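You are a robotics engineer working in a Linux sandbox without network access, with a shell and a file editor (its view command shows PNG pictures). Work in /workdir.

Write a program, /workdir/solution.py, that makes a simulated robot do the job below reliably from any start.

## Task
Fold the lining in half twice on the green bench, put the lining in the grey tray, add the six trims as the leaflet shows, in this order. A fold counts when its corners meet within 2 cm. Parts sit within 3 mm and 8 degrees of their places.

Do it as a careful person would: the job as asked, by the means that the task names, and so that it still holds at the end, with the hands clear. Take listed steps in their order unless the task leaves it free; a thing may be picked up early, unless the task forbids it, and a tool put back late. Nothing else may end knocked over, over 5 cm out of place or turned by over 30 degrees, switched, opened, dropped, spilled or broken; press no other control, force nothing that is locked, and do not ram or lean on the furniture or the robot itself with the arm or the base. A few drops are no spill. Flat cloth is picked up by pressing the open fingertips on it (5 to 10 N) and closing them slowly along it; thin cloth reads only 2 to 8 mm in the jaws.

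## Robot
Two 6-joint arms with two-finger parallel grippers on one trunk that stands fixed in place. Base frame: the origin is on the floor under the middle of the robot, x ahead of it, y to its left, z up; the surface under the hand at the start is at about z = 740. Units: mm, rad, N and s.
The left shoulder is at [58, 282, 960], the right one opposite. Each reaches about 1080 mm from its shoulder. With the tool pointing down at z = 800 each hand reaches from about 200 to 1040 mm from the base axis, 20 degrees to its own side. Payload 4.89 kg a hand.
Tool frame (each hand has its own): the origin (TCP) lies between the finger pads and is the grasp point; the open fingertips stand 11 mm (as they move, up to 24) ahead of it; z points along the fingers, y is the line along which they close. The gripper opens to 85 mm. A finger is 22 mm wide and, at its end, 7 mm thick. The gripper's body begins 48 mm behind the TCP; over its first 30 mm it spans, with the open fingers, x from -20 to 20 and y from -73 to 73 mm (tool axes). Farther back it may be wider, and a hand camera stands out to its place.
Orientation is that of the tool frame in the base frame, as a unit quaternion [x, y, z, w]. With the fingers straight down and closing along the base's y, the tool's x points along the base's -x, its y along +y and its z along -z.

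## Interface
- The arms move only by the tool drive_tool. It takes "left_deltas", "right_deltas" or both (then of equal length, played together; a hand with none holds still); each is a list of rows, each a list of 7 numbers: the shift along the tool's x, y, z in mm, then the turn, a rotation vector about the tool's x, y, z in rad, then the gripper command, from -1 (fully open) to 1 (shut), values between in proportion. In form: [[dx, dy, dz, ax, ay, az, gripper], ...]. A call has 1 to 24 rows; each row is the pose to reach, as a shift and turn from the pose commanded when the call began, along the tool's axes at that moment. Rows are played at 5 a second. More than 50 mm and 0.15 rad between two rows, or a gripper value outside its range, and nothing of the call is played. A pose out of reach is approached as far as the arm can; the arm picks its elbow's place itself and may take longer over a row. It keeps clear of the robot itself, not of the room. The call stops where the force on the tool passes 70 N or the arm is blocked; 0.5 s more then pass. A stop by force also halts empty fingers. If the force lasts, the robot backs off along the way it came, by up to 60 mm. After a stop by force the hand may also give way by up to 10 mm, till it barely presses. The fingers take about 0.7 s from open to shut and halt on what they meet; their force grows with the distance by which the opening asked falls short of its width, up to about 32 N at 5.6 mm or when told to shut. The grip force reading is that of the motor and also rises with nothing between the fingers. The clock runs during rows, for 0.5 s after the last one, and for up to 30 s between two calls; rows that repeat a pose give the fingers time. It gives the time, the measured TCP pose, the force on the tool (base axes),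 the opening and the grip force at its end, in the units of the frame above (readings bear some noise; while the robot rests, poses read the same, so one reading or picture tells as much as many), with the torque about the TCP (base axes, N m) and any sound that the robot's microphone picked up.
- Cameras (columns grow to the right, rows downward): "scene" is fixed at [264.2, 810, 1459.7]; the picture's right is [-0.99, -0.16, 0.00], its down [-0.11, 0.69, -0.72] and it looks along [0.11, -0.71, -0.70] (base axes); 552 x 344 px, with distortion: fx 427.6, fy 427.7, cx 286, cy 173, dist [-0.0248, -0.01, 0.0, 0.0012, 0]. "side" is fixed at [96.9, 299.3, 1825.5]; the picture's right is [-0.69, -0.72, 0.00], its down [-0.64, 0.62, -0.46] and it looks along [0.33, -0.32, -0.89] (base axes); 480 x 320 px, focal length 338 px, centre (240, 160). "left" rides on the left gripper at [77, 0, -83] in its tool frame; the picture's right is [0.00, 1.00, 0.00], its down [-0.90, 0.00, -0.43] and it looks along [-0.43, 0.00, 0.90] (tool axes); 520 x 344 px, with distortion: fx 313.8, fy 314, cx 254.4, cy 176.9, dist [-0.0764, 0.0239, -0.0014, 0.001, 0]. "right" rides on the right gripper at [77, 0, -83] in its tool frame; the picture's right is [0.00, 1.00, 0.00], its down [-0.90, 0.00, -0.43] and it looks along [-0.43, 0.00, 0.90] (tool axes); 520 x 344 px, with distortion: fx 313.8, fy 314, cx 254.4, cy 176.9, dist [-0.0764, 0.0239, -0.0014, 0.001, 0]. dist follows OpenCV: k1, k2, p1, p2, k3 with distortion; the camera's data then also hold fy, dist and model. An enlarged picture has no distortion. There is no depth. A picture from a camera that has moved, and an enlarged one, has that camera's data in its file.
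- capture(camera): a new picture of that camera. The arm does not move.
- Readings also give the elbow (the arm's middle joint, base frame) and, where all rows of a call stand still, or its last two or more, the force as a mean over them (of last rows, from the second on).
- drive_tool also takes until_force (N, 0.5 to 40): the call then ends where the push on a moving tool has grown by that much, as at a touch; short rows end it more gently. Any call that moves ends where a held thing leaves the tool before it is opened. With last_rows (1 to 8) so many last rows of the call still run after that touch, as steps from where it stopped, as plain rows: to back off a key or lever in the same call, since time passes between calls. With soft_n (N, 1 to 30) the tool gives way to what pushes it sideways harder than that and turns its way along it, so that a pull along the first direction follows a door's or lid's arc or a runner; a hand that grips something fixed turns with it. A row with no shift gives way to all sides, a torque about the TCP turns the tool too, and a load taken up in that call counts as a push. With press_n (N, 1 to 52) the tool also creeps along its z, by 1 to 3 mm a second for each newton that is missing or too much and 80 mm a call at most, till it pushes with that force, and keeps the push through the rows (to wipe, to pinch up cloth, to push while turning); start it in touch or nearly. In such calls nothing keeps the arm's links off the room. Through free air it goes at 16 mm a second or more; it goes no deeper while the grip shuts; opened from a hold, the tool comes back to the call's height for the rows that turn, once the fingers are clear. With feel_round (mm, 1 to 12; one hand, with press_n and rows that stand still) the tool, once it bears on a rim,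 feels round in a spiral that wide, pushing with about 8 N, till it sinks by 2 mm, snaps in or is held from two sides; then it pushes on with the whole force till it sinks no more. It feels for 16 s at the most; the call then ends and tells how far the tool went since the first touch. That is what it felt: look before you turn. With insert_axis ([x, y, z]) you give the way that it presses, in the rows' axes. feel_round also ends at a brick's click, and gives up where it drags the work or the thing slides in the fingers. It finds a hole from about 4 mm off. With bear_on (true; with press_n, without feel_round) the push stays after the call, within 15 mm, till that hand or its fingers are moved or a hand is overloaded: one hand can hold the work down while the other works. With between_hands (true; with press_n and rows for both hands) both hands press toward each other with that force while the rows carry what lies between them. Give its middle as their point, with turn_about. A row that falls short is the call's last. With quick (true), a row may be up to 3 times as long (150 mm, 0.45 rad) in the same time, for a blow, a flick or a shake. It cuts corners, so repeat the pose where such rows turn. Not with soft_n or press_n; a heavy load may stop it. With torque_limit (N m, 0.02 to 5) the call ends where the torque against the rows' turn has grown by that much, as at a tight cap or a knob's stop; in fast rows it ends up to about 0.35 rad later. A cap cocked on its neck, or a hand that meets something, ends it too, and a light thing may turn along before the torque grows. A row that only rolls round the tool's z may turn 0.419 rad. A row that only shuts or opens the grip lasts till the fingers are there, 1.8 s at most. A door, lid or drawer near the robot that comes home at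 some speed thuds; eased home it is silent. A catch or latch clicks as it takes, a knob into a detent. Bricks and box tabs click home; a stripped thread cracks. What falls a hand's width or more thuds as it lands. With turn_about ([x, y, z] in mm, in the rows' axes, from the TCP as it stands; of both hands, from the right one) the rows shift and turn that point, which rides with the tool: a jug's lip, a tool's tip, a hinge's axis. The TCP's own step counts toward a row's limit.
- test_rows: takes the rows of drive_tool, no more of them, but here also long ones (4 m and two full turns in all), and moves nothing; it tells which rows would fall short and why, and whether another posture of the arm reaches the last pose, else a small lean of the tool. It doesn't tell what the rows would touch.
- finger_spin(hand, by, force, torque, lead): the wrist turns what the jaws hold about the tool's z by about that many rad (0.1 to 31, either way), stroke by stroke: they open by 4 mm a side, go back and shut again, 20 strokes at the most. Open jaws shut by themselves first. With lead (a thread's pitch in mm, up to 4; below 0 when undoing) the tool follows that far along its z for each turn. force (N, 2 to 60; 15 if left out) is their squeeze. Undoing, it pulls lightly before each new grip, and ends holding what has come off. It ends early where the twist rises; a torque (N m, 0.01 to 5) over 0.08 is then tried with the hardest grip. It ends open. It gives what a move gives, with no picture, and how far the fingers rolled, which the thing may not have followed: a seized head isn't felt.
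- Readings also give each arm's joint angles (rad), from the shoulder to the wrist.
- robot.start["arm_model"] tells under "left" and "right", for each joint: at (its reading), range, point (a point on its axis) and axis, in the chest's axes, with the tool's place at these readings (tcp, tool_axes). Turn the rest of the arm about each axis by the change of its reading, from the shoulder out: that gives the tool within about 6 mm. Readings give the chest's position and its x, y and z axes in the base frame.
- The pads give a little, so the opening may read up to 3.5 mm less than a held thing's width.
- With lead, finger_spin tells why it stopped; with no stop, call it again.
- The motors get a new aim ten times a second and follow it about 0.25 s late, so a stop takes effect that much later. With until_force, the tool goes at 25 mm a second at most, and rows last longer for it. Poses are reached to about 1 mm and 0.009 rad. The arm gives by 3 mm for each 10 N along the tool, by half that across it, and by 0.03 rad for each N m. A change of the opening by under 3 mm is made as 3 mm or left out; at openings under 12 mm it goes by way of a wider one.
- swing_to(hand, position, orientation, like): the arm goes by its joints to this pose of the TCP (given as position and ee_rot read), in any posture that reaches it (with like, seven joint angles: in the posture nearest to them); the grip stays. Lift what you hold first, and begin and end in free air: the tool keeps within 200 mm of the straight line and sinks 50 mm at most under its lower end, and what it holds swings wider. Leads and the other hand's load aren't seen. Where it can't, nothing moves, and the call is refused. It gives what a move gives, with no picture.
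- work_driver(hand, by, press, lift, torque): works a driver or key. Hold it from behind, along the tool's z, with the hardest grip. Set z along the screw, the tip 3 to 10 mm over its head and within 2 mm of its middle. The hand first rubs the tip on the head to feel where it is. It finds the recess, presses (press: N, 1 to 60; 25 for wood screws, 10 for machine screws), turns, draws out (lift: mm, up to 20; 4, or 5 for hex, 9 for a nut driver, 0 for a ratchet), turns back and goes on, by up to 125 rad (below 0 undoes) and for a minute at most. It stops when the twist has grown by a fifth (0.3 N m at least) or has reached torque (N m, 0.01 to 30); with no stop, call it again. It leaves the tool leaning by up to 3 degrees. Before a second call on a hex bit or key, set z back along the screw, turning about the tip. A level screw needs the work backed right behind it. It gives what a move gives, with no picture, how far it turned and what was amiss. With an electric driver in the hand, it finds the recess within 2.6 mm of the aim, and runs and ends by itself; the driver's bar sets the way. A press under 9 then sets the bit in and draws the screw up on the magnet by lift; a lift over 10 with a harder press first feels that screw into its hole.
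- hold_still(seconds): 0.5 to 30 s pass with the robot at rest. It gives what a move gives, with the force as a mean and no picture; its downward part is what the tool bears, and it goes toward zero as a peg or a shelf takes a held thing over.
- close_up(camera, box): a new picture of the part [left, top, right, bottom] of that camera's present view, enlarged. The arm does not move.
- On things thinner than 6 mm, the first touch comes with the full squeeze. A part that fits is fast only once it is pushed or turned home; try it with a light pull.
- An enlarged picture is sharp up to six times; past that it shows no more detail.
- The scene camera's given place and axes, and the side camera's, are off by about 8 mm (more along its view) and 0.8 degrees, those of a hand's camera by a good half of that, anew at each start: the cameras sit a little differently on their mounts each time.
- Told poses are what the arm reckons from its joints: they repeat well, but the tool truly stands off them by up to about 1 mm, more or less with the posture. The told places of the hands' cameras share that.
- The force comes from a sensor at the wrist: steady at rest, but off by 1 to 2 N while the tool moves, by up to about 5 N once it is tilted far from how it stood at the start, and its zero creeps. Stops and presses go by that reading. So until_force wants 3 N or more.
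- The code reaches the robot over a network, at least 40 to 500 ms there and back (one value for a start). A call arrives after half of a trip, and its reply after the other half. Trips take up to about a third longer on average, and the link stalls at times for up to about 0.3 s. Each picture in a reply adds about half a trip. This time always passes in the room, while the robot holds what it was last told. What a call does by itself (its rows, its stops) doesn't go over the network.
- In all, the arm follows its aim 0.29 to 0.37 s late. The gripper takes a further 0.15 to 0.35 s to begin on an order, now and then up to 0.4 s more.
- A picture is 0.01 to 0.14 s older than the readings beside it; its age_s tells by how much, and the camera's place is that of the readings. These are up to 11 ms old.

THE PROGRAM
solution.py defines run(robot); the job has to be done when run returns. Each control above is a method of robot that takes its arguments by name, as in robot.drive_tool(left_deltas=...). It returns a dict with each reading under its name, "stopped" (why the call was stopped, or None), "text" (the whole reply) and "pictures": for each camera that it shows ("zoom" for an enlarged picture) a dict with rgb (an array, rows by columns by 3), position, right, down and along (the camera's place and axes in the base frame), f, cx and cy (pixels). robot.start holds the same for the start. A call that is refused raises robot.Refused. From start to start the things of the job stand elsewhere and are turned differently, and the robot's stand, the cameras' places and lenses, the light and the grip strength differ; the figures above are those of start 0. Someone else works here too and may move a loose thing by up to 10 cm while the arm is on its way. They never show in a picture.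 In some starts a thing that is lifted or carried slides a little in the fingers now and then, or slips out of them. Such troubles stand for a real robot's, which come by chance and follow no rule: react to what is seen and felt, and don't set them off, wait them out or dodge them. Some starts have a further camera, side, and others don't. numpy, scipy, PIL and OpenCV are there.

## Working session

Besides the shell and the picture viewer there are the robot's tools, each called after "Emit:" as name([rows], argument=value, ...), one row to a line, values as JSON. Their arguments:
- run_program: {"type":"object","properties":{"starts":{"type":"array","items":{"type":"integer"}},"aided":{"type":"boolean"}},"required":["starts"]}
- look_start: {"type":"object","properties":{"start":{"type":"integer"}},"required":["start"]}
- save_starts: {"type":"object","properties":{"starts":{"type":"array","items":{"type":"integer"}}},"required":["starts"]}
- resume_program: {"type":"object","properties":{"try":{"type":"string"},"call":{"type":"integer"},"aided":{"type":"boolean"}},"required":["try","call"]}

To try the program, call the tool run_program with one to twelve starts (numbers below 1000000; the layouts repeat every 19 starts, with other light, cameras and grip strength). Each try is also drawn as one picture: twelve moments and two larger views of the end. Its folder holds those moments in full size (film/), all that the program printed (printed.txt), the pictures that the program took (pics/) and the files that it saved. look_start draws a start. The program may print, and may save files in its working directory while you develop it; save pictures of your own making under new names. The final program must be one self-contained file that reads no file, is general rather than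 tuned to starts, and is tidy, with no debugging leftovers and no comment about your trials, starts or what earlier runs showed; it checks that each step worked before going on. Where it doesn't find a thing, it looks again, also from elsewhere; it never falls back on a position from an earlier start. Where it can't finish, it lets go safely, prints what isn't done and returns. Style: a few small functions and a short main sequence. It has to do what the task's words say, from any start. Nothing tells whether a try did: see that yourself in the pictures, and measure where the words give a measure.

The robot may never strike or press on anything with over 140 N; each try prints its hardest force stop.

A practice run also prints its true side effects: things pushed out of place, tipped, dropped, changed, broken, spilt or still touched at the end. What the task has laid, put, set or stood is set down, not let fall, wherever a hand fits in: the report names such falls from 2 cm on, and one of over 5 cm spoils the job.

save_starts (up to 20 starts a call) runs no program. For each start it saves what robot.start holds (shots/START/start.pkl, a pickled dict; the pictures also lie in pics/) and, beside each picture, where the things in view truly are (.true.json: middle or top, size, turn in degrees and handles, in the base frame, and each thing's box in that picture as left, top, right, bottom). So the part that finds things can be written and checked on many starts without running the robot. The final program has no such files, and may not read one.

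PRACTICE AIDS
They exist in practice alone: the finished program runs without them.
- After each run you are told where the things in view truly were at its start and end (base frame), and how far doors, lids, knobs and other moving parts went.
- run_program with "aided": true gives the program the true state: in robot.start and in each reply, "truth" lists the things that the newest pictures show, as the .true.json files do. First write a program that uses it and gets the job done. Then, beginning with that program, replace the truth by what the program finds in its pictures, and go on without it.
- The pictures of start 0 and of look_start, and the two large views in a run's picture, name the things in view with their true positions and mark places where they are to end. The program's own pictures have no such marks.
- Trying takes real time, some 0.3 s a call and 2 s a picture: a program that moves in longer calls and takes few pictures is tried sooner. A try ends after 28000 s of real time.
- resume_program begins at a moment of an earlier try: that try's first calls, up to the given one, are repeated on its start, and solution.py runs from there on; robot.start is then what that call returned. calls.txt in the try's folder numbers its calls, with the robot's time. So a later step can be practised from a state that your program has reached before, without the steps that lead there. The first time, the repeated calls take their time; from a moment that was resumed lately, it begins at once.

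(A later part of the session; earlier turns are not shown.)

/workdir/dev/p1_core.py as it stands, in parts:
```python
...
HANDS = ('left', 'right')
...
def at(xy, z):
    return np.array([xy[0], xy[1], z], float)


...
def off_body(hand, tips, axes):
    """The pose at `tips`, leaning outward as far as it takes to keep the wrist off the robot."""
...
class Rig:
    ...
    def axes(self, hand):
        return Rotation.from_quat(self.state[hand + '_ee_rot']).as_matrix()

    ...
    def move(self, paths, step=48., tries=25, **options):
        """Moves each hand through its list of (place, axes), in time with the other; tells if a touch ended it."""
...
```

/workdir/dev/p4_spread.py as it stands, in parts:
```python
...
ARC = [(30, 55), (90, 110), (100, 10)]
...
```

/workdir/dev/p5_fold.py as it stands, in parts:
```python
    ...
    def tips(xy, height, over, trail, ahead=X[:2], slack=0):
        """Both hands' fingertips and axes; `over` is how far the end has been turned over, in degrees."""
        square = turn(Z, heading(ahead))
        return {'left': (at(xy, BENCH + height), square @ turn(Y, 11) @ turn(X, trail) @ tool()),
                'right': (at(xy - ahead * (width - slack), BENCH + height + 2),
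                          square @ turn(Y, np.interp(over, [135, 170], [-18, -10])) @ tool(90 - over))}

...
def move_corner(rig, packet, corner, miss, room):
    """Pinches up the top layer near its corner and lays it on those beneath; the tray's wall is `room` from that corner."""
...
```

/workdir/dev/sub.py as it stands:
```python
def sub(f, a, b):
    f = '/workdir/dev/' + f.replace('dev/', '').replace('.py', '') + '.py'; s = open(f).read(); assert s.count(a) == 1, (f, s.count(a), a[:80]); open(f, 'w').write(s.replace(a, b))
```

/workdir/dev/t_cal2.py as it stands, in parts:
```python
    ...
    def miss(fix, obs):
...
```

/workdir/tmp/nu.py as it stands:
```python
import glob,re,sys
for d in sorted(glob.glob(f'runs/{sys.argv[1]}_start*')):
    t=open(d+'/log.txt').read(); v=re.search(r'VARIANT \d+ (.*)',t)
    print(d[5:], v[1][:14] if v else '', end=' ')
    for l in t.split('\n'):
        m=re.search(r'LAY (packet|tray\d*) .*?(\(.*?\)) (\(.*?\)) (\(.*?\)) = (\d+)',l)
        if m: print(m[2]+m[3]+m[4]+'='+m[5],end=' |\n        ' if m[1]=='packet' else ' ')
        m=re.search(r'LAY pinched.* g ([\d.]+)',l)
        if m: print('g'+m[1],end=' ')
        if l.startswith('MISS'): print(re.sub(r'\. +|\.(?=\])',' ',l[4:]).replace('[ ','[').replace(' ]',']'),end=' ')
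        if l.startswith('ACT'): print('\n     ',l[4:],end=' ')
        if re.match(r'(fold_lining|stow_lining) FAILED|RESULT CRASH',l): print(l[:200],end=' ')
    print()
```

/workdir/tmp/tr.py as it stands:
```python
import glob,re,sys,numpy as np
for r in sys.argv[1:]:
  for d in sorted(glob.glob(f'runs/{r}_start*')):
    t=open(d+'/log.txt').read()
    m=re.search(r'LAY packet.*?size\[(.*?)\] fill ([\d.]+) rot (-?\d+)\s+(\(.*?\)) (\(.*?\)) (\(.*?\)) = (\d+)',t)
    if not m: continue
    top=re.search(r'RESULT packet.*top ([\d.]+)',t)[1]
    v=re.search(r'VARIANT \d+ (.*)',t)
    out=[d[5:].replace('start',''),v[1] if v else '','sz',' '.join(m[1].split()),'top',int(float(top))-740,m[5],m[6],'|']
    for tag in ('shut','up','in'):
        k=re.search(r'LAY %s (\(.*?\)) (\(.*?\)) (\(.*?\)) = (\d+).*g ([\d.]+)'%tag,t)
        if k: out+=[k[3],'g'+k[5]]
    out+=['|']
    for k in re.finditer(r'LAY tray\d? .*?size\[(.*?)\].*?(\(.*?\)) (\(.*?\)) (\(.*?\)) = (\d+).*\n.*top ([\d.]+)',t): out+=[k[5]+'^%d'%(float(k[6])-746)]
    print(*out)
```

```bash
cd /workdir; python3 tmp/nu.py 101; python3 tmp/tr.py 101 | cut -c1-150
```

```text
101_start1400 [(11, 9), (36, (0,-4)(-1,1)(6,0)=7 |
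        (-3,0)(-9,4)(2,11)=13  [4 10] err [1 0] rot -6 
      s (-3,0)(-9,3)(-1,6)=10  [0 4] err [0 -2] rot -6 
101_start1401 [(36, 9), (11, (5,-1)(4,4)(6,4)=7 |
        (6,4)(7,8)(9,13)=15  [6 8] err [-1 -5] rot 2 
      f (5,3)(6,7)(7,10)=12  [4 7] err [-1 -3] rot 1 
101_start1402 [(11, 9), (36, (1,0)(-1,2)(2,1)=4 |
        (0,0)(-3,1)(9,16)=19  [7 16] err [-1 -1] rot -1 
      s (0,0)(-3,1)(9,16)=19  [8 16] err [-0 -0] rot -6 
      f (0,0)(-4,1)(9,16)=20  [8 16] err [-1 -1] rot -6 g2.1 
      m (1,-1)(-4,0)(-8,3)=9  [2 7] err [9 1] rot -10 
101_start1403 [(36, 9), (11, (3,-1)(-2,0)(5,3)=7 |
        (2,0)(-1,1)(11,18)=21  [9 16] err [1 0] rot 0 
      f (2,1)(-1,1)(12,19)=22  [9 17] err [-0 -0] rot 0 
      s (2,0)(-1,1)(17,20)=26  [14 16] err [-1 -2] rot -5 g2.3 
      m (3,-1)(-2,2)(-10,1)=14  [29 7] err [14 2] rot -9 g4.3 
      m (3,-2)(-3,0)(-16,-2)=19  [1 2] err [19 1] rot -16 
101_start1404 [(36, 9), (11, (5,-8)(0,-4)(6,-4)=9 |
        (6,1)(4,5)(9,4)=10  [1 2] err [-1 -2] rot 1 
101_start1405 [(11, 9), (36, (5,-7)(-1,-5)(5,-2)=8 |
        (5,-1)(3,3)(9,7)=11  [5 4] err [0 -1] rot 1 
101_start1406 [(11, 9), (36, (0,1)(0,3)(3,4)=5 |
        (-1,5)(-1,6)(8,22)=23  [9 19] err [1 0] rot 0 
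      s (0,5)(0,6)(12,29)=31  [11 22] err [-1 -5] rot -4 
      f (0,4)(-1,5)(11,29)=31  [10 22] err [-1 -5] rot -5 g2.2 
      m (0,3)(-1,5)(-5,11)=12  [1 10] err [5 0] rot -14 
101_start1407 [(36, 9), (11, (7,-5)(-1,-3)(5,-1)=9 |
        (5,2)(0,6)(10,21)=22  [6 17] err [-1 -3] rot -3 
      f (6,4)(0,7)(9,18)=20  [4 15] err [-1 -2] rot -6 
      s (5,2)(-1,5)(5,8)=9  [2 6] err [-0 -1] rot -2 
101_start1408 [(36, 9), (11, (5,0)(1,2)(6,0)=6 |
        (7,4)(4,6)(11,9)=14  [6 8] err [-2 1] rot 1 
      f (6,4)(3,7)(10,9)=13  [6 8] err [-2 0] rot 0 
      s (7,4)(3,5)(9,6)=10  [4 4] err [-2 0] rot -1 
101_start1409 [(11, 9), (36, (6,0)(-5,18)(1,4)=21 |
        (5,1)(-5,17)(3,16)=19  [-0 16] err [0 1] rot 2 
      s (5,1)(-7,16)(3,13)=19  [-0 13] err [0 1] rot -6 
      f (4,0)(-7,16)(1,8)=19  [-0 10] err [2 3] rot -7 
101_start1410 [(11, 9), (36, (2,-6)(0,-4)(5,-4)=7 |
        (2,3)(1,5)(6,5)=8  [2 2] err [1 -1] rot 0 
101_start1411 [(36, 9), (11, (3,-7)(0,-3)(3,-2)=8 |
        (3,-1)(-7,13)(0,15)=17  [-1 16] err [1 2] rot 0 
      f (3,-1)(-8,13)(-1,17)=18  [-0 17] err [2 1] rot 0 
      s (3,0)(-8,12)(1,19)=19  [-0 18] err [0 -0] rot 1 g2.4 
      m (3,-1)(-1,5)(-5,-1)=8  [23 2] err [6 -3] rot 0 g2.4 
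      m (2,0)(-1,5)(-19,-3)=21  [20 2] err [20 1] rot -1 g3.6 
      m (2,-1)(-2,5)(-20,27)=35  [-1 38] err [20 11] rot -2 g12.4 
      m (2,0)(-5,5)(-16,-1)=18  [-3 40] err [13 26] rot -14 stow_lining FAILED the corners of the lining have come apart 
101_1400 [(11, 9), (36, 9)] sz 163. 161.5 top 18 (-1,1) (6,0) | (6,0) g4.2 (5,8) g3.4 (4,12) g3.4 | 13^28 10^21
101_1401 [(36, 9), (11, 9)] sz 160.9 161. top 27 (4,4) (6,4) | (8,3) g9.1 (3,17) g3.8 (10,22) g3.8 | 15^27 12^23
101_1402 [(11, 9), (36, 9)] sz 161.7 161.7 top 13 (-1,2) (2,1) | (2,7) g3.6 (7,13) g3.6 (9,16) g3.6 | 19^27 19^20 20^20 9^25
101_1403 [(36, 9), (11, 9)] sz 162.3 160.1 top 19 (-2,0) (5,3) | (4,4) g4.0 (8,13) g4.0 (11,19) g4.0 | 21^30 22^23 26^21 14^15 19^18
101_1404 [(36, 9), (11, 9)] sz 160.9 163.4 top 14 (0,-4) (6,-4) | (7,-4) g7.3 (8,-5) g6.9 (9,4) g6.9 | 10^21
101_1405 [(11, 9), (36, 9)] sz 160.5 163.1 top 18 (-1,-5) (5,-2) | (6,-3) g7.6 (6,-2) g6.8 (9,7) g6.8 | 11^28
101_1406 [(11, 9), (36, 9)] sz 161.6 161.2 top 13 (0,3) (3,4) | (1,5) g12.2 (7,15) g10.8 (8,22) g10.8 | 23^21 31^20 31^20 12^16
101_1407 [(36, 9), (11, 9)] sz 160.5 163.3 top 21 (-1,-3) (5,-1) | (7,-1) g10.9 (9,7) g10.9 (11,20) g10.9 | 22^27 20^23 9^22
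101_1408 [(36, 9), (11, 9)] sz 163. 161.1 top 18 (1,2) (6,0) | (7,-1) g6.5 (10,6) g4.9 (11,11) g4.9 | 14^21 13^20 10^20
101_1409 [(11, 9), (36, 9)] sz 163.2 157.1 top 23 (-5,18) (1,4) | (1,3) g10.8 (1,14) g10.1 (1,16) g10.1 | 19^23 19^19 19^19
101_1410 [(11, 9), (36, 9)] sz 161.8 164.2 top 14 (0,-4) (5,-4) | (5,-6) g6.8 (5,-5) g6.0 (6,4) g6.0 | 8^29
101_1411 [(36, 9), (11, 9)] sz 161.1 162.9 top 13 (0,-3) (3,-2) | (3,-6) g8.4 (2,4) g2.8 (0,15) g2.8 | 17^26 18^26 19^24 8^18 21^19 35^25 18^22
```

```bash
cd /workdir; cat tmp/off.py; cat tmp/pick.py; grep -n "SIDE \|ACT" runs/101_start1403/log.txt runs/101_start1411/log.txt runs/101_start1406/log.txt runs/101_start1402/log.txt
```

```text
import json,glob,sys,numpy as np,cv2
sys.path.insert(0,'/workdir')
src=''.join(open(f).read() for f in sorted(glob.glob('/workdir/dev/p[0-9]_*.py')))
def note(*a): pass
exec(src)
def pic(f):
    j=json.load(open(f[:-4]+'.json')); j={k:(np.array(v) if isinstance(v,list) else v) for k,v in j.items()}
    j['rgb']=cv2.imread(f)[...,::-1].copy(); return j
def load(run):
    d='/workdir/runs/'+run.replace('_','_start')
    fs={h:[f for f in sorted(glob.glob(d+'/pics/*_%s.png'%h)) if not f.split('/')[-1].startswith('000')] for h in HANDS}
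    fix={h:mount_error([pic(f) for f in fs[h][:6]]) for h in HANDS}
    bench=Bench([View(pic(f),fix['left']) for f in fs['left'][:6]]+[View(pic(f),fix['right']) for f in fs['right'][:8]])
    return fs,fix,bench
import cv2,glob,numpy as np,sys
# pick.py ncols run_start:sNNN,sNNN ... 
n=int(sys.argv[1]); W=min(1500//n,520);H=W*344//520; ims=[]
for a in sys.argv[2:]:
    r,ids=a.split(':'); d=sorted(glob.glob('/workdir/runs/'+r.replace('_','_start')+'*'))[-1]
    for i in ids.split(','):
        x=glob.glob(d+'/s%03d_*.png'%int(i))[0]
        im=cv2.resize(cv2.imread(x),(W,H),interpolation=cv2.INTER_AREA); cv2.putText(im,r+' '+x.split('/')[-1][:-4],(3,12),0,.4,(0,255,255)); ims.append(im)
while len(ims)%n: ims.append(np.zeros((H,W,3),np.uint8))
cv2.imwrite('/workdir/tmp/a.png',np.vstack([np.hstack(ims[i:i+n]) for i in range(0,len(ims),n)]))
runs/101_start1403/log.txt:74:SIDE 47
runs/101_start1403/log.txt:76:ACT f
runs/101_start1403/log.txt:79:SIDE 49
runs/101_start1403/log.txt:81:ACT s
runs/101_start1403/log.txt:84:SIDE 51
runs/101_start1403/log.txt:89:ACT m
runs/101_start1403/log.txt:92:SIDE 54
runs/101_start1403/log.txt:97:ACT m
runs/101_start1403/log.txt:100:SIDE 57
runs/101_start1411/log.txt:76:SIDE 44
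runs/101_start1411/log.txt:78:ACT f
runs/101_start1411/log.txt:81:SIDE 46
runs/101_start1411/log.txt:83:ACT s
runs/101_start1411/log.txt:86:SIDE 48
runs/101_start1411/log.txt:91:ACT m
runs/101_start1411/log.txt:94:SIDE 51
runs/101_start1411/log.txt:99:ACT m
runs/101_start1411/log.txt:102:SIDE 54
runs/101_start1411/log.txt:107:ACT m
runs/101_start1411/log.txt:110:SIDE 57
runs/101_start1411/log.txt:115:ACT m
runs/101_start1411/log.txt:118:SIDE 60
runs/101_start1406/log.txt:86:SIDE 47
runs/101_start1406/log.txt:88:ACT s
runs/101_start1406/log.txt:91:SIDE 49
runs/101_start1406/log.txt:93:ACT f
runs/101_start1406/log.txt:96:SIDE 51
runs/101_start1406/log.txt:101:ACT m
runs/101_start1406/log.txt:104:SIDE 54
runs/101_start1402/log.txt:66:SIDE 42
runs/101_start1402/log.txt:68:ACT s
runs/101_start1402/log.txt:71:SIDE 44
runs/101_start1402/log.txt:73:ACT f
runs/101_start1402/log.txt:76:SIDE 46
runs/101_start1402/log.txt:81:ACT m
runs/101_start1402/log.txt:84:SIDE 49
```

```bash
cd /workdir; python3 tmp/pick.py 4 101_1403:51,54,57,56 101_1411:48,51,54,60 101_1406:51,54 101_1402:46,49
```

```text
(no output)
```

View /workdir/tmp/a.png

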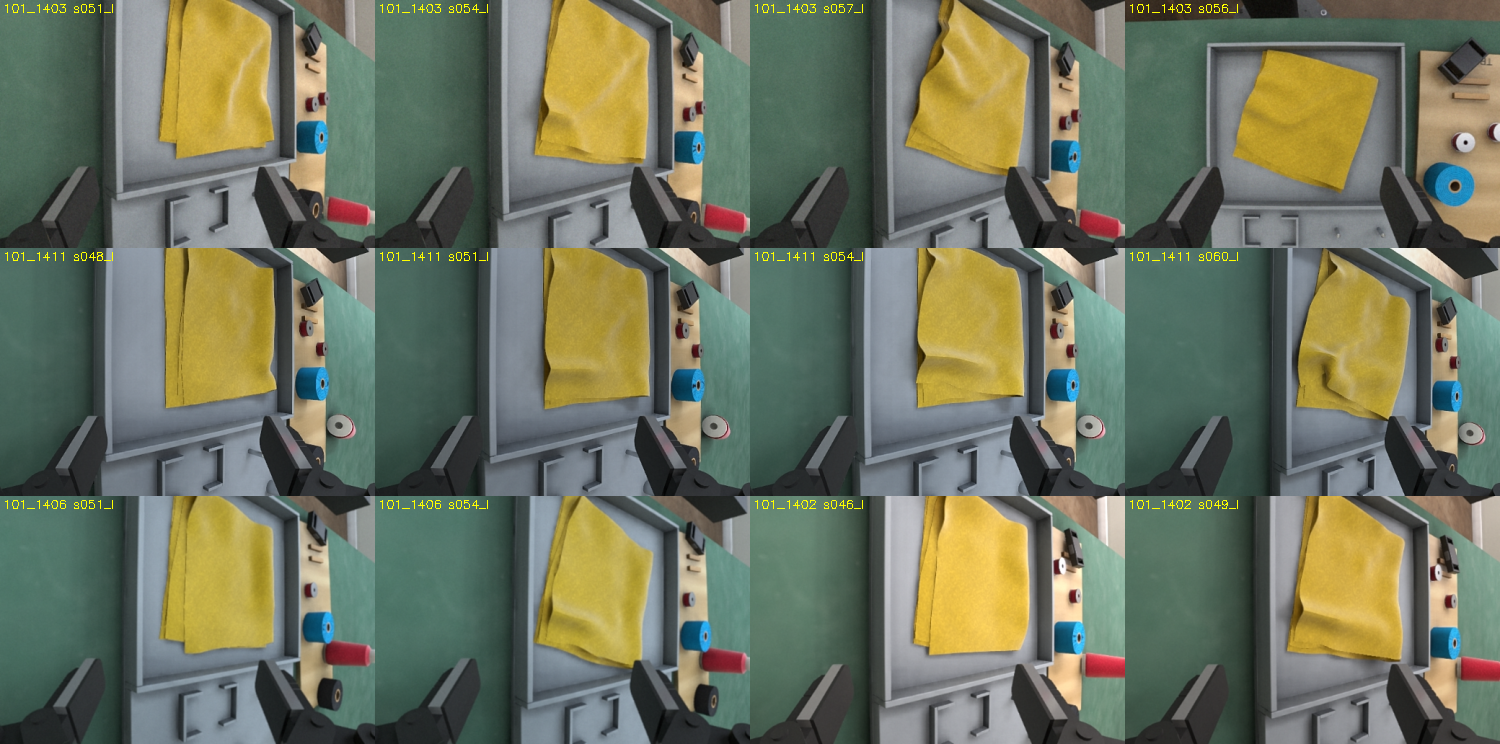

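```bash
cd /workdir; cp dev_bak_2320/p5_fold.py dev_bak_2320/p8_main.py dev/; cat > tmp/ed.py <<'EOF'
from sub import sub
sub('p5_fold', '''def move_corner(rig, packet, corner, miss):
    """Pinches up the top layer near its corner and lays it on those beneath; the pinch itself draws it in a little."""
''', '''def move_corner(rig, packet, corner, miss, room):
    """Pinches up the top layer near its corner and lays it on those beneath, going no farther than `room`.

    The pinch itself draws the corner in a little, and the layers beneath follow a part of the way.
    """
''')
sub('p5_fold', '''square @ ([8, 2] - miss)''', '''square @ [max(10 - miss[0], -6), -min(1.3 * miss[1], room)]''')
sub('p5_fold', '''    top, beneath = (outline[part, 0].max() for part in (np.abs(outline[:, 1] - edge - 8) < 3, outline[:, 1] < max(edge - 6, side + 4)))
    return packet.middle + square @ [top, edge], np.array([top - beneath, edge - side])
''', '''    top = outline[np.abs(outline[:, 1] - edge - 8) < 3, 0].max()
    beneath = outline[outline[:, 1] < max(edge - 6, side + 8), 0].max()
    return packet.middle + square @ [top, edge], np.array([np.clip(top - beneath, 0, edge - side), edge - side])
''')
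sub('p8_main', '''np.linalg.norm(miss) > 15:
            move_corner(rig, packet, corner, miss)''', '''np.linalg.norm(miss) > 13:
            move_corner(rig, packet, corner, miss, (corner - home) @ back + 118)''')
sub('p4_spread', "ARC = [(30, 55), (90, 110), (100, 10)]\n", "")
sub('p4_spread', '''    rig.move({hand: [off_body(hand, rig.tips(hand) + at(away * far, height), rig.axes(hand)) for far, height in ARC]
              for hand in HANDS}, step=15)
''', '''    arc = [at(away * far, height) for far, height in ((30, 55), (90, 110), (100, 10))]
    rig.move({hand: [off_body(hand, rig.tips(hand) + way, rig.axes(hand)) for way in arc] for hand in HANDS}, step=15)
''')
EOF
PYTHONPATH=dev python3 tmp/ed.py; cat dev/p2_clothsee.py dev/p3_survey.py dev/p6_trimsee.py
```

```text
# ---------------------------------------------------------------- seeing the lining

SIDE = 315.             # of the square lining
MAP_ORIGIN, MAP_SIZE = np.array([100., -950.]), np.array([800., 1400.])


def hsv(rgb, blur=1.):
    return np.moveaxis(cv2.cvtColor(cv2.GaussianBlur(rgb, (0, 0), blur), cv2.COLOR_RGB2HSV).astype(float), -1, 0)


def largest(mask):
    labels, count = ndimage.label(mask)
    return labels == 1 + np.argmax(np.bincount(labels.ravel())[1:]) if count else mask


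def is_lining(rgb):
    """The patch that holds the most deep yellow, with its paler sheen."""
    hue, saturation, value = hsv(rgb)
    yellow = ndimage.binary_opening((hue > 16.5) & (hue < 36) & (saturation > 85) & (value > 35), iterations=2)
    labels, _ = ndimage.label(yellow)
    deep = np.bincount(labels[yellow & (saturation > 155) & (hue > 18.5)], minlength=1)
    return (labels == np.argmax(deep)) & (deep.max() > 200)


def warmth(rgb):
    return (rgb[..., 0] - rgb[..., 2]) / (rgb[..., 0] + rgb[..., 2] + 5)


def is_bench(rgb):
    hue, saturation, value = hsv(rgb)
    green = (hue > 45) & (hue < 95) & (saturation > 45) & (value > 15)
    if not green.any():
        return green
    return (np.abs(hue - np.median(hue[green])) < 10) & (saturation > 0.65 * np.median(saturation[green])) & (value > 15)


class Lining:
    """The lining's outline and corners, from a picture taken above it."""

    def __init__(self, view, z=BENCH + 2):
        self.view, self.plan = view, view.plan(MAP_ORIGIN, MAP_SIZE, z)
        core = is_lining(self.plan)
        self.area, self.whole = 0., False
        if core.sum() < 4000:
            return
        soft = cv2.GaussianBlur(self.plan.astype(np.float32), (0, 0), 1.)
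        near = ndimage.distance_transform_edt(~core)
        rim = 0.4 * np.median(soft[core], 0) + 0.6 * np.median(soft[(near > 5) & (near < 12)], 0)
        self.mask = ndimage.binary_fill_holes(largest((warmth(soft) > warmth(rim)) & (near < 15) | ndimage.binary_erosion(core, iterations=5)))
        outline = max(cv2.findContours(self.mask.astype(np.uint8), cv2.RETR_EXTERNAL, cv2.CHAIN_APPROX_NONE)[0], key=len)
        outline = ndimage.gaussian_filter1d(outline[:, 0, ::-1] + MAP_ORIGIN, 1.5, axis=0, mode='wrap')
        run = np.r_[0, np.cumsum(np.linalg.norm(np.diff(outline, axis=0), axis=1))]
        self.outline = np.stack([np.interp(np.arange(run[-1]), run, c) for c in outline.T], -1)
        self.area = float(self.mask.sum())
        self.centre = np.array(ndimage.center_of_mass(self.mask)) + MAP_ORIGIN
        self.shade = np.log(soft[..., :2].sum(-1) + 1)
        self.whole = np.mean(self.plan[(near > 4) & (near < 8)].max(1) == 0) < 0.002
        middle, _, angle = cv2.minAreaRect(self.outline.astype(np.float32))
        self.middle, self.ahead = np.array(middle), bearing((angle + 45) % 90 - 45)
        self.across = leftward(self.ahead)
        self.size = np.ptp(self.outline @ np.c_[self.ahead, self.across], axis=0)
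        self.fill = self.area / self.size.prod()

    def edge(self, start, way):
        """Where the outline is crossed on going from `start` along `way`."""
        along, aside = (self.outline - start) @ way, (self.outline - start) @ leftward(way)
        crossing = np.argsort(np.abs(aside) + 1e3 * (along < 0))[:16]
        return start + way * np.median(along[crossing])

    def twill(self, way):
        """The strength of the weave's ribs that lie across `way`."""
        ribs = np.clip(self.shade - ndimage.gaussian_filter(self.shade, 4), -0.03, 0.03) * ndimage.binary_erosion(self.mask, iterations=8)
        power = ndimage.gaussian_filter(np.abs(np.fft.fft2(ribs)) ** 2, (1.5, 2.5))
        waves = np.stack(np.meshgrid(*map(np.fft.fftfreq, ribs.shape), indexing='ij'), -1)
        return power[(np.abs(waves @ way - 0.11) < 0.025) & (np.abs(waves @ leftward(way)) < 0.02)].max()

    def corners(self):
        """The outline's tips, the likeliest true corner first."""
        ahead, behind = (np.roll(self.outline, k, 0) - self.outline for k in (-16, 16))
        angle = np.degrees(np.arctan2(ahead[:, 0] * behind[:, 1] - ahead[:, 1] * behind[:, 0],
                                      np.sum(ahead * behind, 1))) % 360
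        tips = np.flatnonzero((angle == ndimage.minimum_filter1d(angle, 31, mode='wrap')) & (angle < 140))
        return sorted((Corner(self, i) for i in tips), key=lambda corner: corner.doubt)


class Corner:
    """A tip of the outline: its place, its two edges, and how unlike a flat corner it is."""

    def __init__(self, lining, index):
        outline, self.index = lining.outline, index
        arms = [outline[(index + way * np.arange(5, 45)) % len(outline)] for way in (1, -1)]
        self.edges = [unit(arm[15:25].mean(0) - arm[:10].mean(0)) for arm in arms]
        self.place = outline[index]
        self.angle = np.degrees(np.arccos(np.clip(self.edges[0] @ self.edges[1], -1, 1)))
        normals = [np.array([-edge[1], edge[0]]) for edge in self.edges]
        self.bend = max(np.abs((arm - arm[:25].mean(0)) @ n).max() for arm, n in zip(arms, normals))
        self.blunt = max(abs((self.place - arm[:25].mean(0)) @ n) for arm, n in zip(arms, normals))
        u, v = np.meshgrid(np.arange(6, 40, 2.), np.arange(6, 40, 2.))
        inside = self.place + u.reshape(-1, 1) * self.edges[0] + v.reshape(-1, 1) * self.edges[1]
        self.uneven = np.std(ndimage.map_coordinates(lining.shade, (inside - MAP_ORIGIN).T, order=1, mode='nearest'))
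        self.doubt = np.linalg.norm([(self.angle - 88) / 15, self.bend / 5, self.blunt / 3, self.uneven / 0.04])


def hanging_tips(view, guess):
    """The rays to the lowest tips of the lining that hangs near `guess`."""
    hue, saturation, _ = hsv(view.rgb, 0.6)
    patch = ndimage.binary_propagation(is_lining(view.rgb), np.ones((3, 3)), (hue > 15) & (hue < 42) & (saturation > 85))
    lowest = (patch * np.arange(len(patch))[:, None]).max(0)
    columns, found = find_peaks(lowest, prominence=4, height=1)
    tips = np.c_[columns, found['peak_heights']]
    per_mm = view.lens[0, 0] / np.linalg.norm(guess - view.place)
    tips = tips[np.linalg.norm(tips - view.pixels(guess), axis=1) < 75 * per_mm]
    if not len(tips):
        raise Failed('the corners of the lining were not seen')
    return view.rays(tips[tips[:, 1] > tips[:, 1].max() - 25 * per_mm])


# ---------------------------------------------------------------- the survey

PARK = {'left': np.array([450., 380., TRAVEL]), 'right': np.array([450., -420., TRAVEL])}
SURVEY = [([480, -60, BENCH], 540, 0, 0), ([630, -40, 800], 450, 0, 10), ([600, 40, 800], 420, 60, 30),
          ([630, -40, 800], 380, 0, 45), ([600, -100, 800], 420, -60, 30), ([520, 80, 780], 430, 0, 25)]


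def park(rig, *hands):
    """Straight up, then out of the way."""
    rig.rise(hands, TRAVEL - 100)
    for hand in hands:
        rig.move({hand: rig.route(hand, PARK[hand], tool())})


def cells(xy, size):
    """The indices of those places in a map with cells of that size."""
    return tuple(np.moveaxis(np.clip((xy - MAP_ORIGIN) / size + 0.5, 0, MAP_SIZE / size - 1).astype(int), -1, 0))


class Bench:
    """Where the bench is bare (or under the lining): a site for folding, and a spot with room to turn the lining."""

    def __init__(self, views):
        plans = [view.plan(MAP_ORIGIN, MAP_SIZE, BENCH, 4.) for view in views]
        covered = [ndimage.binary_fill_holes(ndimage.binary_dilation(is_lining(plan), iterations=2)) for plan in plans]
        bare = np.any([ndimage.binary_opening(is_bench(plan)) for plan in plans] + covered, 0)
        bare = largest(ndimage.binary_closing(bare, iterations=2))
        self.clearance = 4 * (ndimage.distance_transform_edt(bare) - ndimage.distance_transform_edt(~bare))
        self.wall = MAP_ORIGIN[1] + 4 * np.median(np.argmax(bare[80:130], 1))
        for depth in range(360, 300, -8):
            fits = np.argwhere(ndimage.minimum_filter(bare, (depth // 4, 109), mode='constant')) * 4 + MAP_ORIGIN
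            fits = fits[(fits[:, 1] > -480) & (fits[:, 1] < 0)]
            if len(fits):
                break
        else:
            raise Failed('there is no room on the bench to spread the lining')
        self.site = fits[fits[:, 1] > fits[:, 1].max() - 10].mean(0)
        roomy = np.argwhere(self.clearance >= min(self.clearance.max(), 228)) * 4 + MAP_ORIGIN
        self.spot = roomy[np.argmin(np.linalg.norm(roomy - self.site, axis=1))]
        self.longest = 200.     # pull that may start near the shoulder, where the fingertips can judder
        self.scopes = np.array([[self.scope(MAP_ORIGIN + [x, y]) for y in np.arange(0, MAP_SIZE[1], 10)] for x in np.arange(0, MAP_SIZE[0], 10)])

    def room(self, xy):
        return self.clearance[cells(xy, 4)]

    def scope(self, xy):
        """The room under the right wrist when that hand touches the bench at `xy`; none if the robot, the wall or a thing is in the way."""
        out = xy - SHOULDER['right']
        if not 185 < np.linalg.norm(out) < REACH or abs(leftward(unit(out)) @ xy) < 215 or self.room(xy) < 10:
            return 0
        centre, forearm, _ = wrist('right', *off_body('right', at(xy, BENCH), tool()))
        return self.room(centre[:2]) * (forearm[1] > self.wall + 85)

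    def allows(self, start, end):
        """Whether the right hand can pull the cloth from `start` to `end`."""
        length, out, out_at_end = (np.linalg.norm(a - b, axis=-1) for a, b in
                                   ((end, start), (start, SHOULDER['right']), (end, SHOULDER['right'])))
        way = np.min([self.scopes[cells(start + (end - start) * share, 10)] for share in (0.3, 0.65, 1)], 0)
        free = (self.scopes[cells(start, 10)] > 30) & (way > 60) & (self.room(end + 40 * (end - start) / length[..., None]) > 5)
        return free & (out_at_end > 220) & ((out > 400) | (length < self.longest))


def survey(rig):
    """Finds how each hand's camera really sits, from its pictures of the leaflet and the tray."""
    park(rig, *HANDS)
    views = []
    for hand in HANDS:
        pictures = []
        for shift in (0, -80, 80):
            pictures += [rig.look_at(hand, np.add(target, [0, shift, 0]), *how).picture for target, *how in SURVEY]
            fix = mount_error(pictures)
            if fix is not None:
                break
        else:
            raise Failed(f'the {hand} camera could not be calibrated')
        rig.fix[hand] = fix
        views += [View(picture, fix) for picture in pictures]
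        if hand == 'right':
            views += [rig.look_at(hand, at([x, -500], BENCH), 540) for x in (620, 470)]
        else:
            park(rig, hand)
    return Bench(views)


def find_lining(rig, guess):
    """Looks from above until the whole lining is in the middle of the picture."""
    rig.rise(HANDS, TRAVEL - 100)
    if rig.place('left')[1] < 250:
        park(rig, 'left')
    elsewhere = [np.array(xy, float) for xy in ([450, -450], [450, -100], [600, -550], [450, 100])]
    for beyond in (50, 45, 15, 70, 30, 0, 50, 15):
        spot = np.clip(guess + [beyond, 0], [420, -560], [700, 60])
        lining = Lining(rig.look_at('right', at(spot, BENCH), 535))
        if lining.area and lining.whole and np.linalg.norm(lining.centre - guess) < 70:
            return lining
        if not lining.area and not elsewhere:
            break
        guess = lining.centre if lining.area else elsewhere.pop(0)
    raise Failed('the lining was not found')


# ---------------------------------------------------------------- seeing the tray and the trims

PLATE = 757.            # height of the tray's plate, which carries the pegs
RANDOM = np.random.default_rng(0)


def ring(radius, z, count, centre=(0, 0), span=180):
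    """An edge is a list of short strokes, each a pair of points."""
    return [[at(centre + radius * bearing(a + more), z) for more in (-1, 1)] for a in (np.arange(count) * 2 + 1) * span / count - span]


def line(start, end, count):
    return [[np.add(start, np.subtract(end, start) * (k + more) / count) for more in (0.4, 0.6)] for k in range(count)]


def frame(xs, ys, z, count):
    corners = [(xs[0], ys[0], z), (xs[1], ys[0], z), (xs[1], ys[1], z), (xs[0], ys[1], z)]
    return sum((line(corners[k - 1], corners[k], count) for k in range(4)), [])


def flanks(upper, lower, count):
    """The sides of a round thing, between two (radius, z); x points towards the camera."""
    return sum((line((0, way * upper[0], upper[1]), (0, way * lower[0], lower[1]), count) for way in (1, -1)), [])


class Shape:
    """A thing in its own frame: its edges, and points that have its colour. A trim's origin is the middle of its top."""

    def __init__(self, name, edges, colour=None, body=(), width=0., height=0., round_=True):
        self.name, self.edges, self.colour, self.body = name, np.array(edges), colour, np.array(body)
        self.width, self.height, self.round = width, height, round_


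def spool(name, colour, radii, height):
    edges = sum((ring(radius, 0, 24) for radius in radii), ring(radii[0], -height, 12, span=80))
    return Shape(name, edges + flanks((radii[0], 0), (radii[0], -height), 4), colour,
                 np.mean(ring(0.7 * radii[0], -height / 4, 12), 1), 2 * radii[0], height)


WEBBING = spool('webbing roll', 'black', (28, 11.2, 9), 25)
ZIP_TAPE = spool('zip tape roll', 'blue', (25, 8.4, 6), 30)
BOBBIN = spool('bobbin', 'white', (12.6, 2.9), 11.5)
THREAD = 'red', np.mean(ring(7, -5.75, 12), 1)      # what a bobbin shows when it stands on its rim
CONE = Shape('thread cone', ring(11.1, 0, 20) + ring(6.5, 0, 12) + ring(11.1, -8.5, 8, span=80) + ring(17.5, -14, 16) +
             ring(23.5, -67, 10, span=80) + ring(21.5, -72, 8, span=80) + ring(21.5, -78, 8, span=80) +
             flanks((17.5, -14), (23.5, -67), 10), 'red', np.mean(ring(15, -40, 12), 1), 38, 78)
BUCKLE = Shape('buckle', frame((-16, 16), (-32, 32), 0, 10) + frame((-16, 16), (-32, 32), -10, 8) +
               frame((-13.5, 13.5), (19, 28.6), 0, 4) + frame((-13.5, 13.5), (-19, -28.6), 0, 4), 'dark',
               np.mean(frame((-13, 13), (-17, 17), -2, 3), 1), 33, 10.3, False)
PEGS = [(130, 85, 35, 6.5), (133, 0, 51, 4), (130, -85, 34, 3.4), (74, 40, 20, 1.3), (74, 95, 20, 1.3)]
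POCKET = np.array([75., -45.])
COMPARTMENT = np.array([-60., 0., -11.])
TRAY = Shape('tray', frame((-165, 45), (-125, 125), 10, 16) + line((40, -120, 10), (40, 120, 10), 10) +
             line((165, -125, 0), (165, 125, 0), 20) + sum((line((55, y, 0), (165, y, 0), 10) for y in (-125, 125)), []) +
             sum((ring(radius, z, 8, (x, y)) for x, y, z, radius in PEGS), []) +
             sum((frame(POCKET[0] + np.array([-a, a]), POCKET[1] + np.array([-b, b]), 8.2, 4)
                  for a, b in ((17.15, 32.8), (20, 35.7))), []), round_=False)


def tints(rgb, grey):
    """Where a picture has each trim's colour, judged against the grey of the tray."""
    red, green, blue = np.moveaxis(np.log((cv2.GaussianBlur(rgb, (0, 0), 1.) + 4.) / (grey + 4)), -1, 0)
    plain = (np.abs(red - blue) < 0.25) & (green - red < 0.17)
    return {'black': plain & (green < -0.6), 'dark': plain & (green < 0.15), 'white': plain & (green > -0.5),
            'blue': (blue - red > 0.7) & (blue > green), 'red': red - green > 0.55}


def sample(image, pixels):
    flat = np.clip(pixels, -9, 9999).astype(np.float32).reshape(len(pixels), -1, 2)
    return cv2.remap(image, flat, None, cv2.INTER_LINEAR, borderMode=cv2.BORDER_REPLICATE).reshape(*pixels.shape[:-1], -1)


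def match(views, shape, places, axes, reach):
    """For each pose, how well the pictures change across the shape's edges (0 to 1), looking `reach` to either side."""
    total = count = 0
    for view in views:
        facing = axes
        if shape.round:
            side = np.cross(axes[..., 2], view.place - places + 1e-3)
            side /= np.linalg.norm(side, axis=1, keepdims=True)
            facing = np.stack([np.cross(side, axes[..., 2]), side, axes[..., 2]], -1)
        strokes = view.pixels(places[:, None] + shape.edges.reshape(-1, 3) @ np.swapaxes(facing, 1, 2))
        middle, along = (strokes[:, ::2] + strokes[:, 1::2]) / 2, strokes[:, ::2] - strokes[:, 1::2]
        step = max(round(2 * reach * view.lens[0, 0] / np.linalg.norm(places.mean(0) - view.place)) / 2, 1.)
        along *= step / (np.linalg.norm(along, axis=-1, keepdims=True) + 1e-9)
        shade = view.shade(step / 2)
        cross, run = (np.linalg.norm(sample(shade, middle + way) - sample(shade, middle - way), axis=-1)
                      for way in (along[..., ::-1] * [1, -1], along))
        shown = view.shows(middle)
        total, count = total + np.sum(shown * np.maximum(cross - run, 0) / (cross + 0.3), 1), count + shown.sum(1)
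    return total / np.maximum(count, 60)


class Sighting:
    """A shape at a pose, refined until its edges lie on those in the pictures; `doubt` is in mm and degrees."""

    def __init__(self, views, shape, place, axes, doubt, finest=0.3):
        self.shape, self.place, self.axes = shape, place, axes
        self.refine(views, doubt, finest)

    def refine(self, views, doubt, finest=0.3):
        shape, place, axes = self.shape, self.place, self.axes
        centre, spread = np.zeros(6), np.diag(np.square(doubt, dtype=float))
        for reach in [*np.geomspace(max(doubt[0], finest), finest, 10)] + [finest] * 4:
            tries = RANDOM.multivariate_normal(centre, spread, 240, check_valid='ignore')
            scores = match(views, shape, place + tries[:, :3], Rotation.from_rotvec(tries[:, 3:], degrees=True).as_matrix() @ axes, reach)
            best = tries[np.argsort(-scores)[:30]]
            centre, spread = best.mean(0), 0.8 * (best - centre).T @ (best - centre) / 30 + 0.15 * spread
        self.score = scores.max()
        self.place, self.axes = place + centre[:3], Rotation.from_rotvec(centre[3:], degrees=True).as_matrix() @ axes
        self.up = self.axes[:, 2]
        self.tilt = np.degrees(np.arccos(np.clip(self.up[2], -1, 1)))
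        self.middle = self.place - self.up * shape.height / 2

    def point(self, own):
        return self.place + np.asarray(own) @ self.axes.T

    def cloud(self):
        return self.point(self.shape.edges.mean(1))


def grid(xs, ys, step):
    return np.stack(np.meshgrid(np.arange(*xs, step), np.arange(*ys, step)), -1).reshape(-1, 2)


def likeliest(places, scores, count, apart):
    """The indices of the best scores whose places lie that far apart."""
    scores, chosen = scores.copy(), []
    while len(chosen) < count and len(scores) and scores.max() > 0:
        chosen.append(np.argmax(scores))
        scores[np.linalg.norm(places - places[chosen[-1]], axis=1) < apart] = 0
    return chosen


def tray_in(views):
    """The tray, wherever it stands in front of the robot."""
    xy = grid((330, 640), (-60, 340), 6)
    places, turns = np.c_[xy, np.full(len(xy), PLATE)], [turn(Z, yaw) for yaw in range(-20, 21, 4)]
    scores = np.array([match(views, TRAY, places, axes[None], 4) for axes in turns])
    return max((Sighting(views, TRAY, places[k], turns[scores[:, k].argmax()], (3, 3, 0, 0, 0, 1.5), 1)
                for k in likeliest(places, scores.max(0), 4, 12)), key=lambda tray: tray.score)


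def trims_in(views, shape, grey, spots, toppled):
    """Where among `spots` such a trim may be, the likeliest first; with `toppled`, also on its side."""
    masks = [tints(view.rgb, grey) for view in views]

    def coloured(places, axes):
        colour, body = THREAD if shape is BOBBIN and abs(axes[0, 2, 2]) < 0.5 else (shape.colour, shape.body)
        pixels = [view.pixels(places[:, None] + body @ np.swapaxes(axes, 1, 2)) for view in views]
        return np.max([np.mean(sample(np.float32(mask[colour]), uv)[..., 0] * view.shows(uv), 1)
                       for view, mask, uv in zip(views, masks, pixels)], 0)

    rests = [(turn(Z, yaw), shape.height) for yaw in (range(1) if shape.round else range(0, 180, 12))]
    rests += [(turn(Z, yaw) @ turn(Y, 93), shape.width / 2) for yaw in range(0, 360, 15) if shape.round and toppled]
    poses = []
    for axes, height in rests:
        places = np.c_[spots, np.full(len(spots), BENCH + 7 + height)]
        places = places[coloured(places, axes[None]) > 0.6]
        if len(places):
            scores = match(views, shape, places, np.tile(axes, (len(places), 1, 1)), 3)
            poses += [(scores[k], places[k], axes) for k in likeliest(places, scores, 6, 20)]
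    if not poses:
        return []
    scores, places, axes = map(np.array, zip(*poses))
    found = [Sighting(views, shape, places[k], axes[k], (3, 3, 6, 8, 8, 6), 1) for k in likeliest(places, scores, 4, 20)]
    for trim in found:
        trim.score *= min(coloured(trim.place[None], trim.axes[None])[0] / 0.8, 1)
    return sorted(found, key=lambda trim: -trim.score)
```

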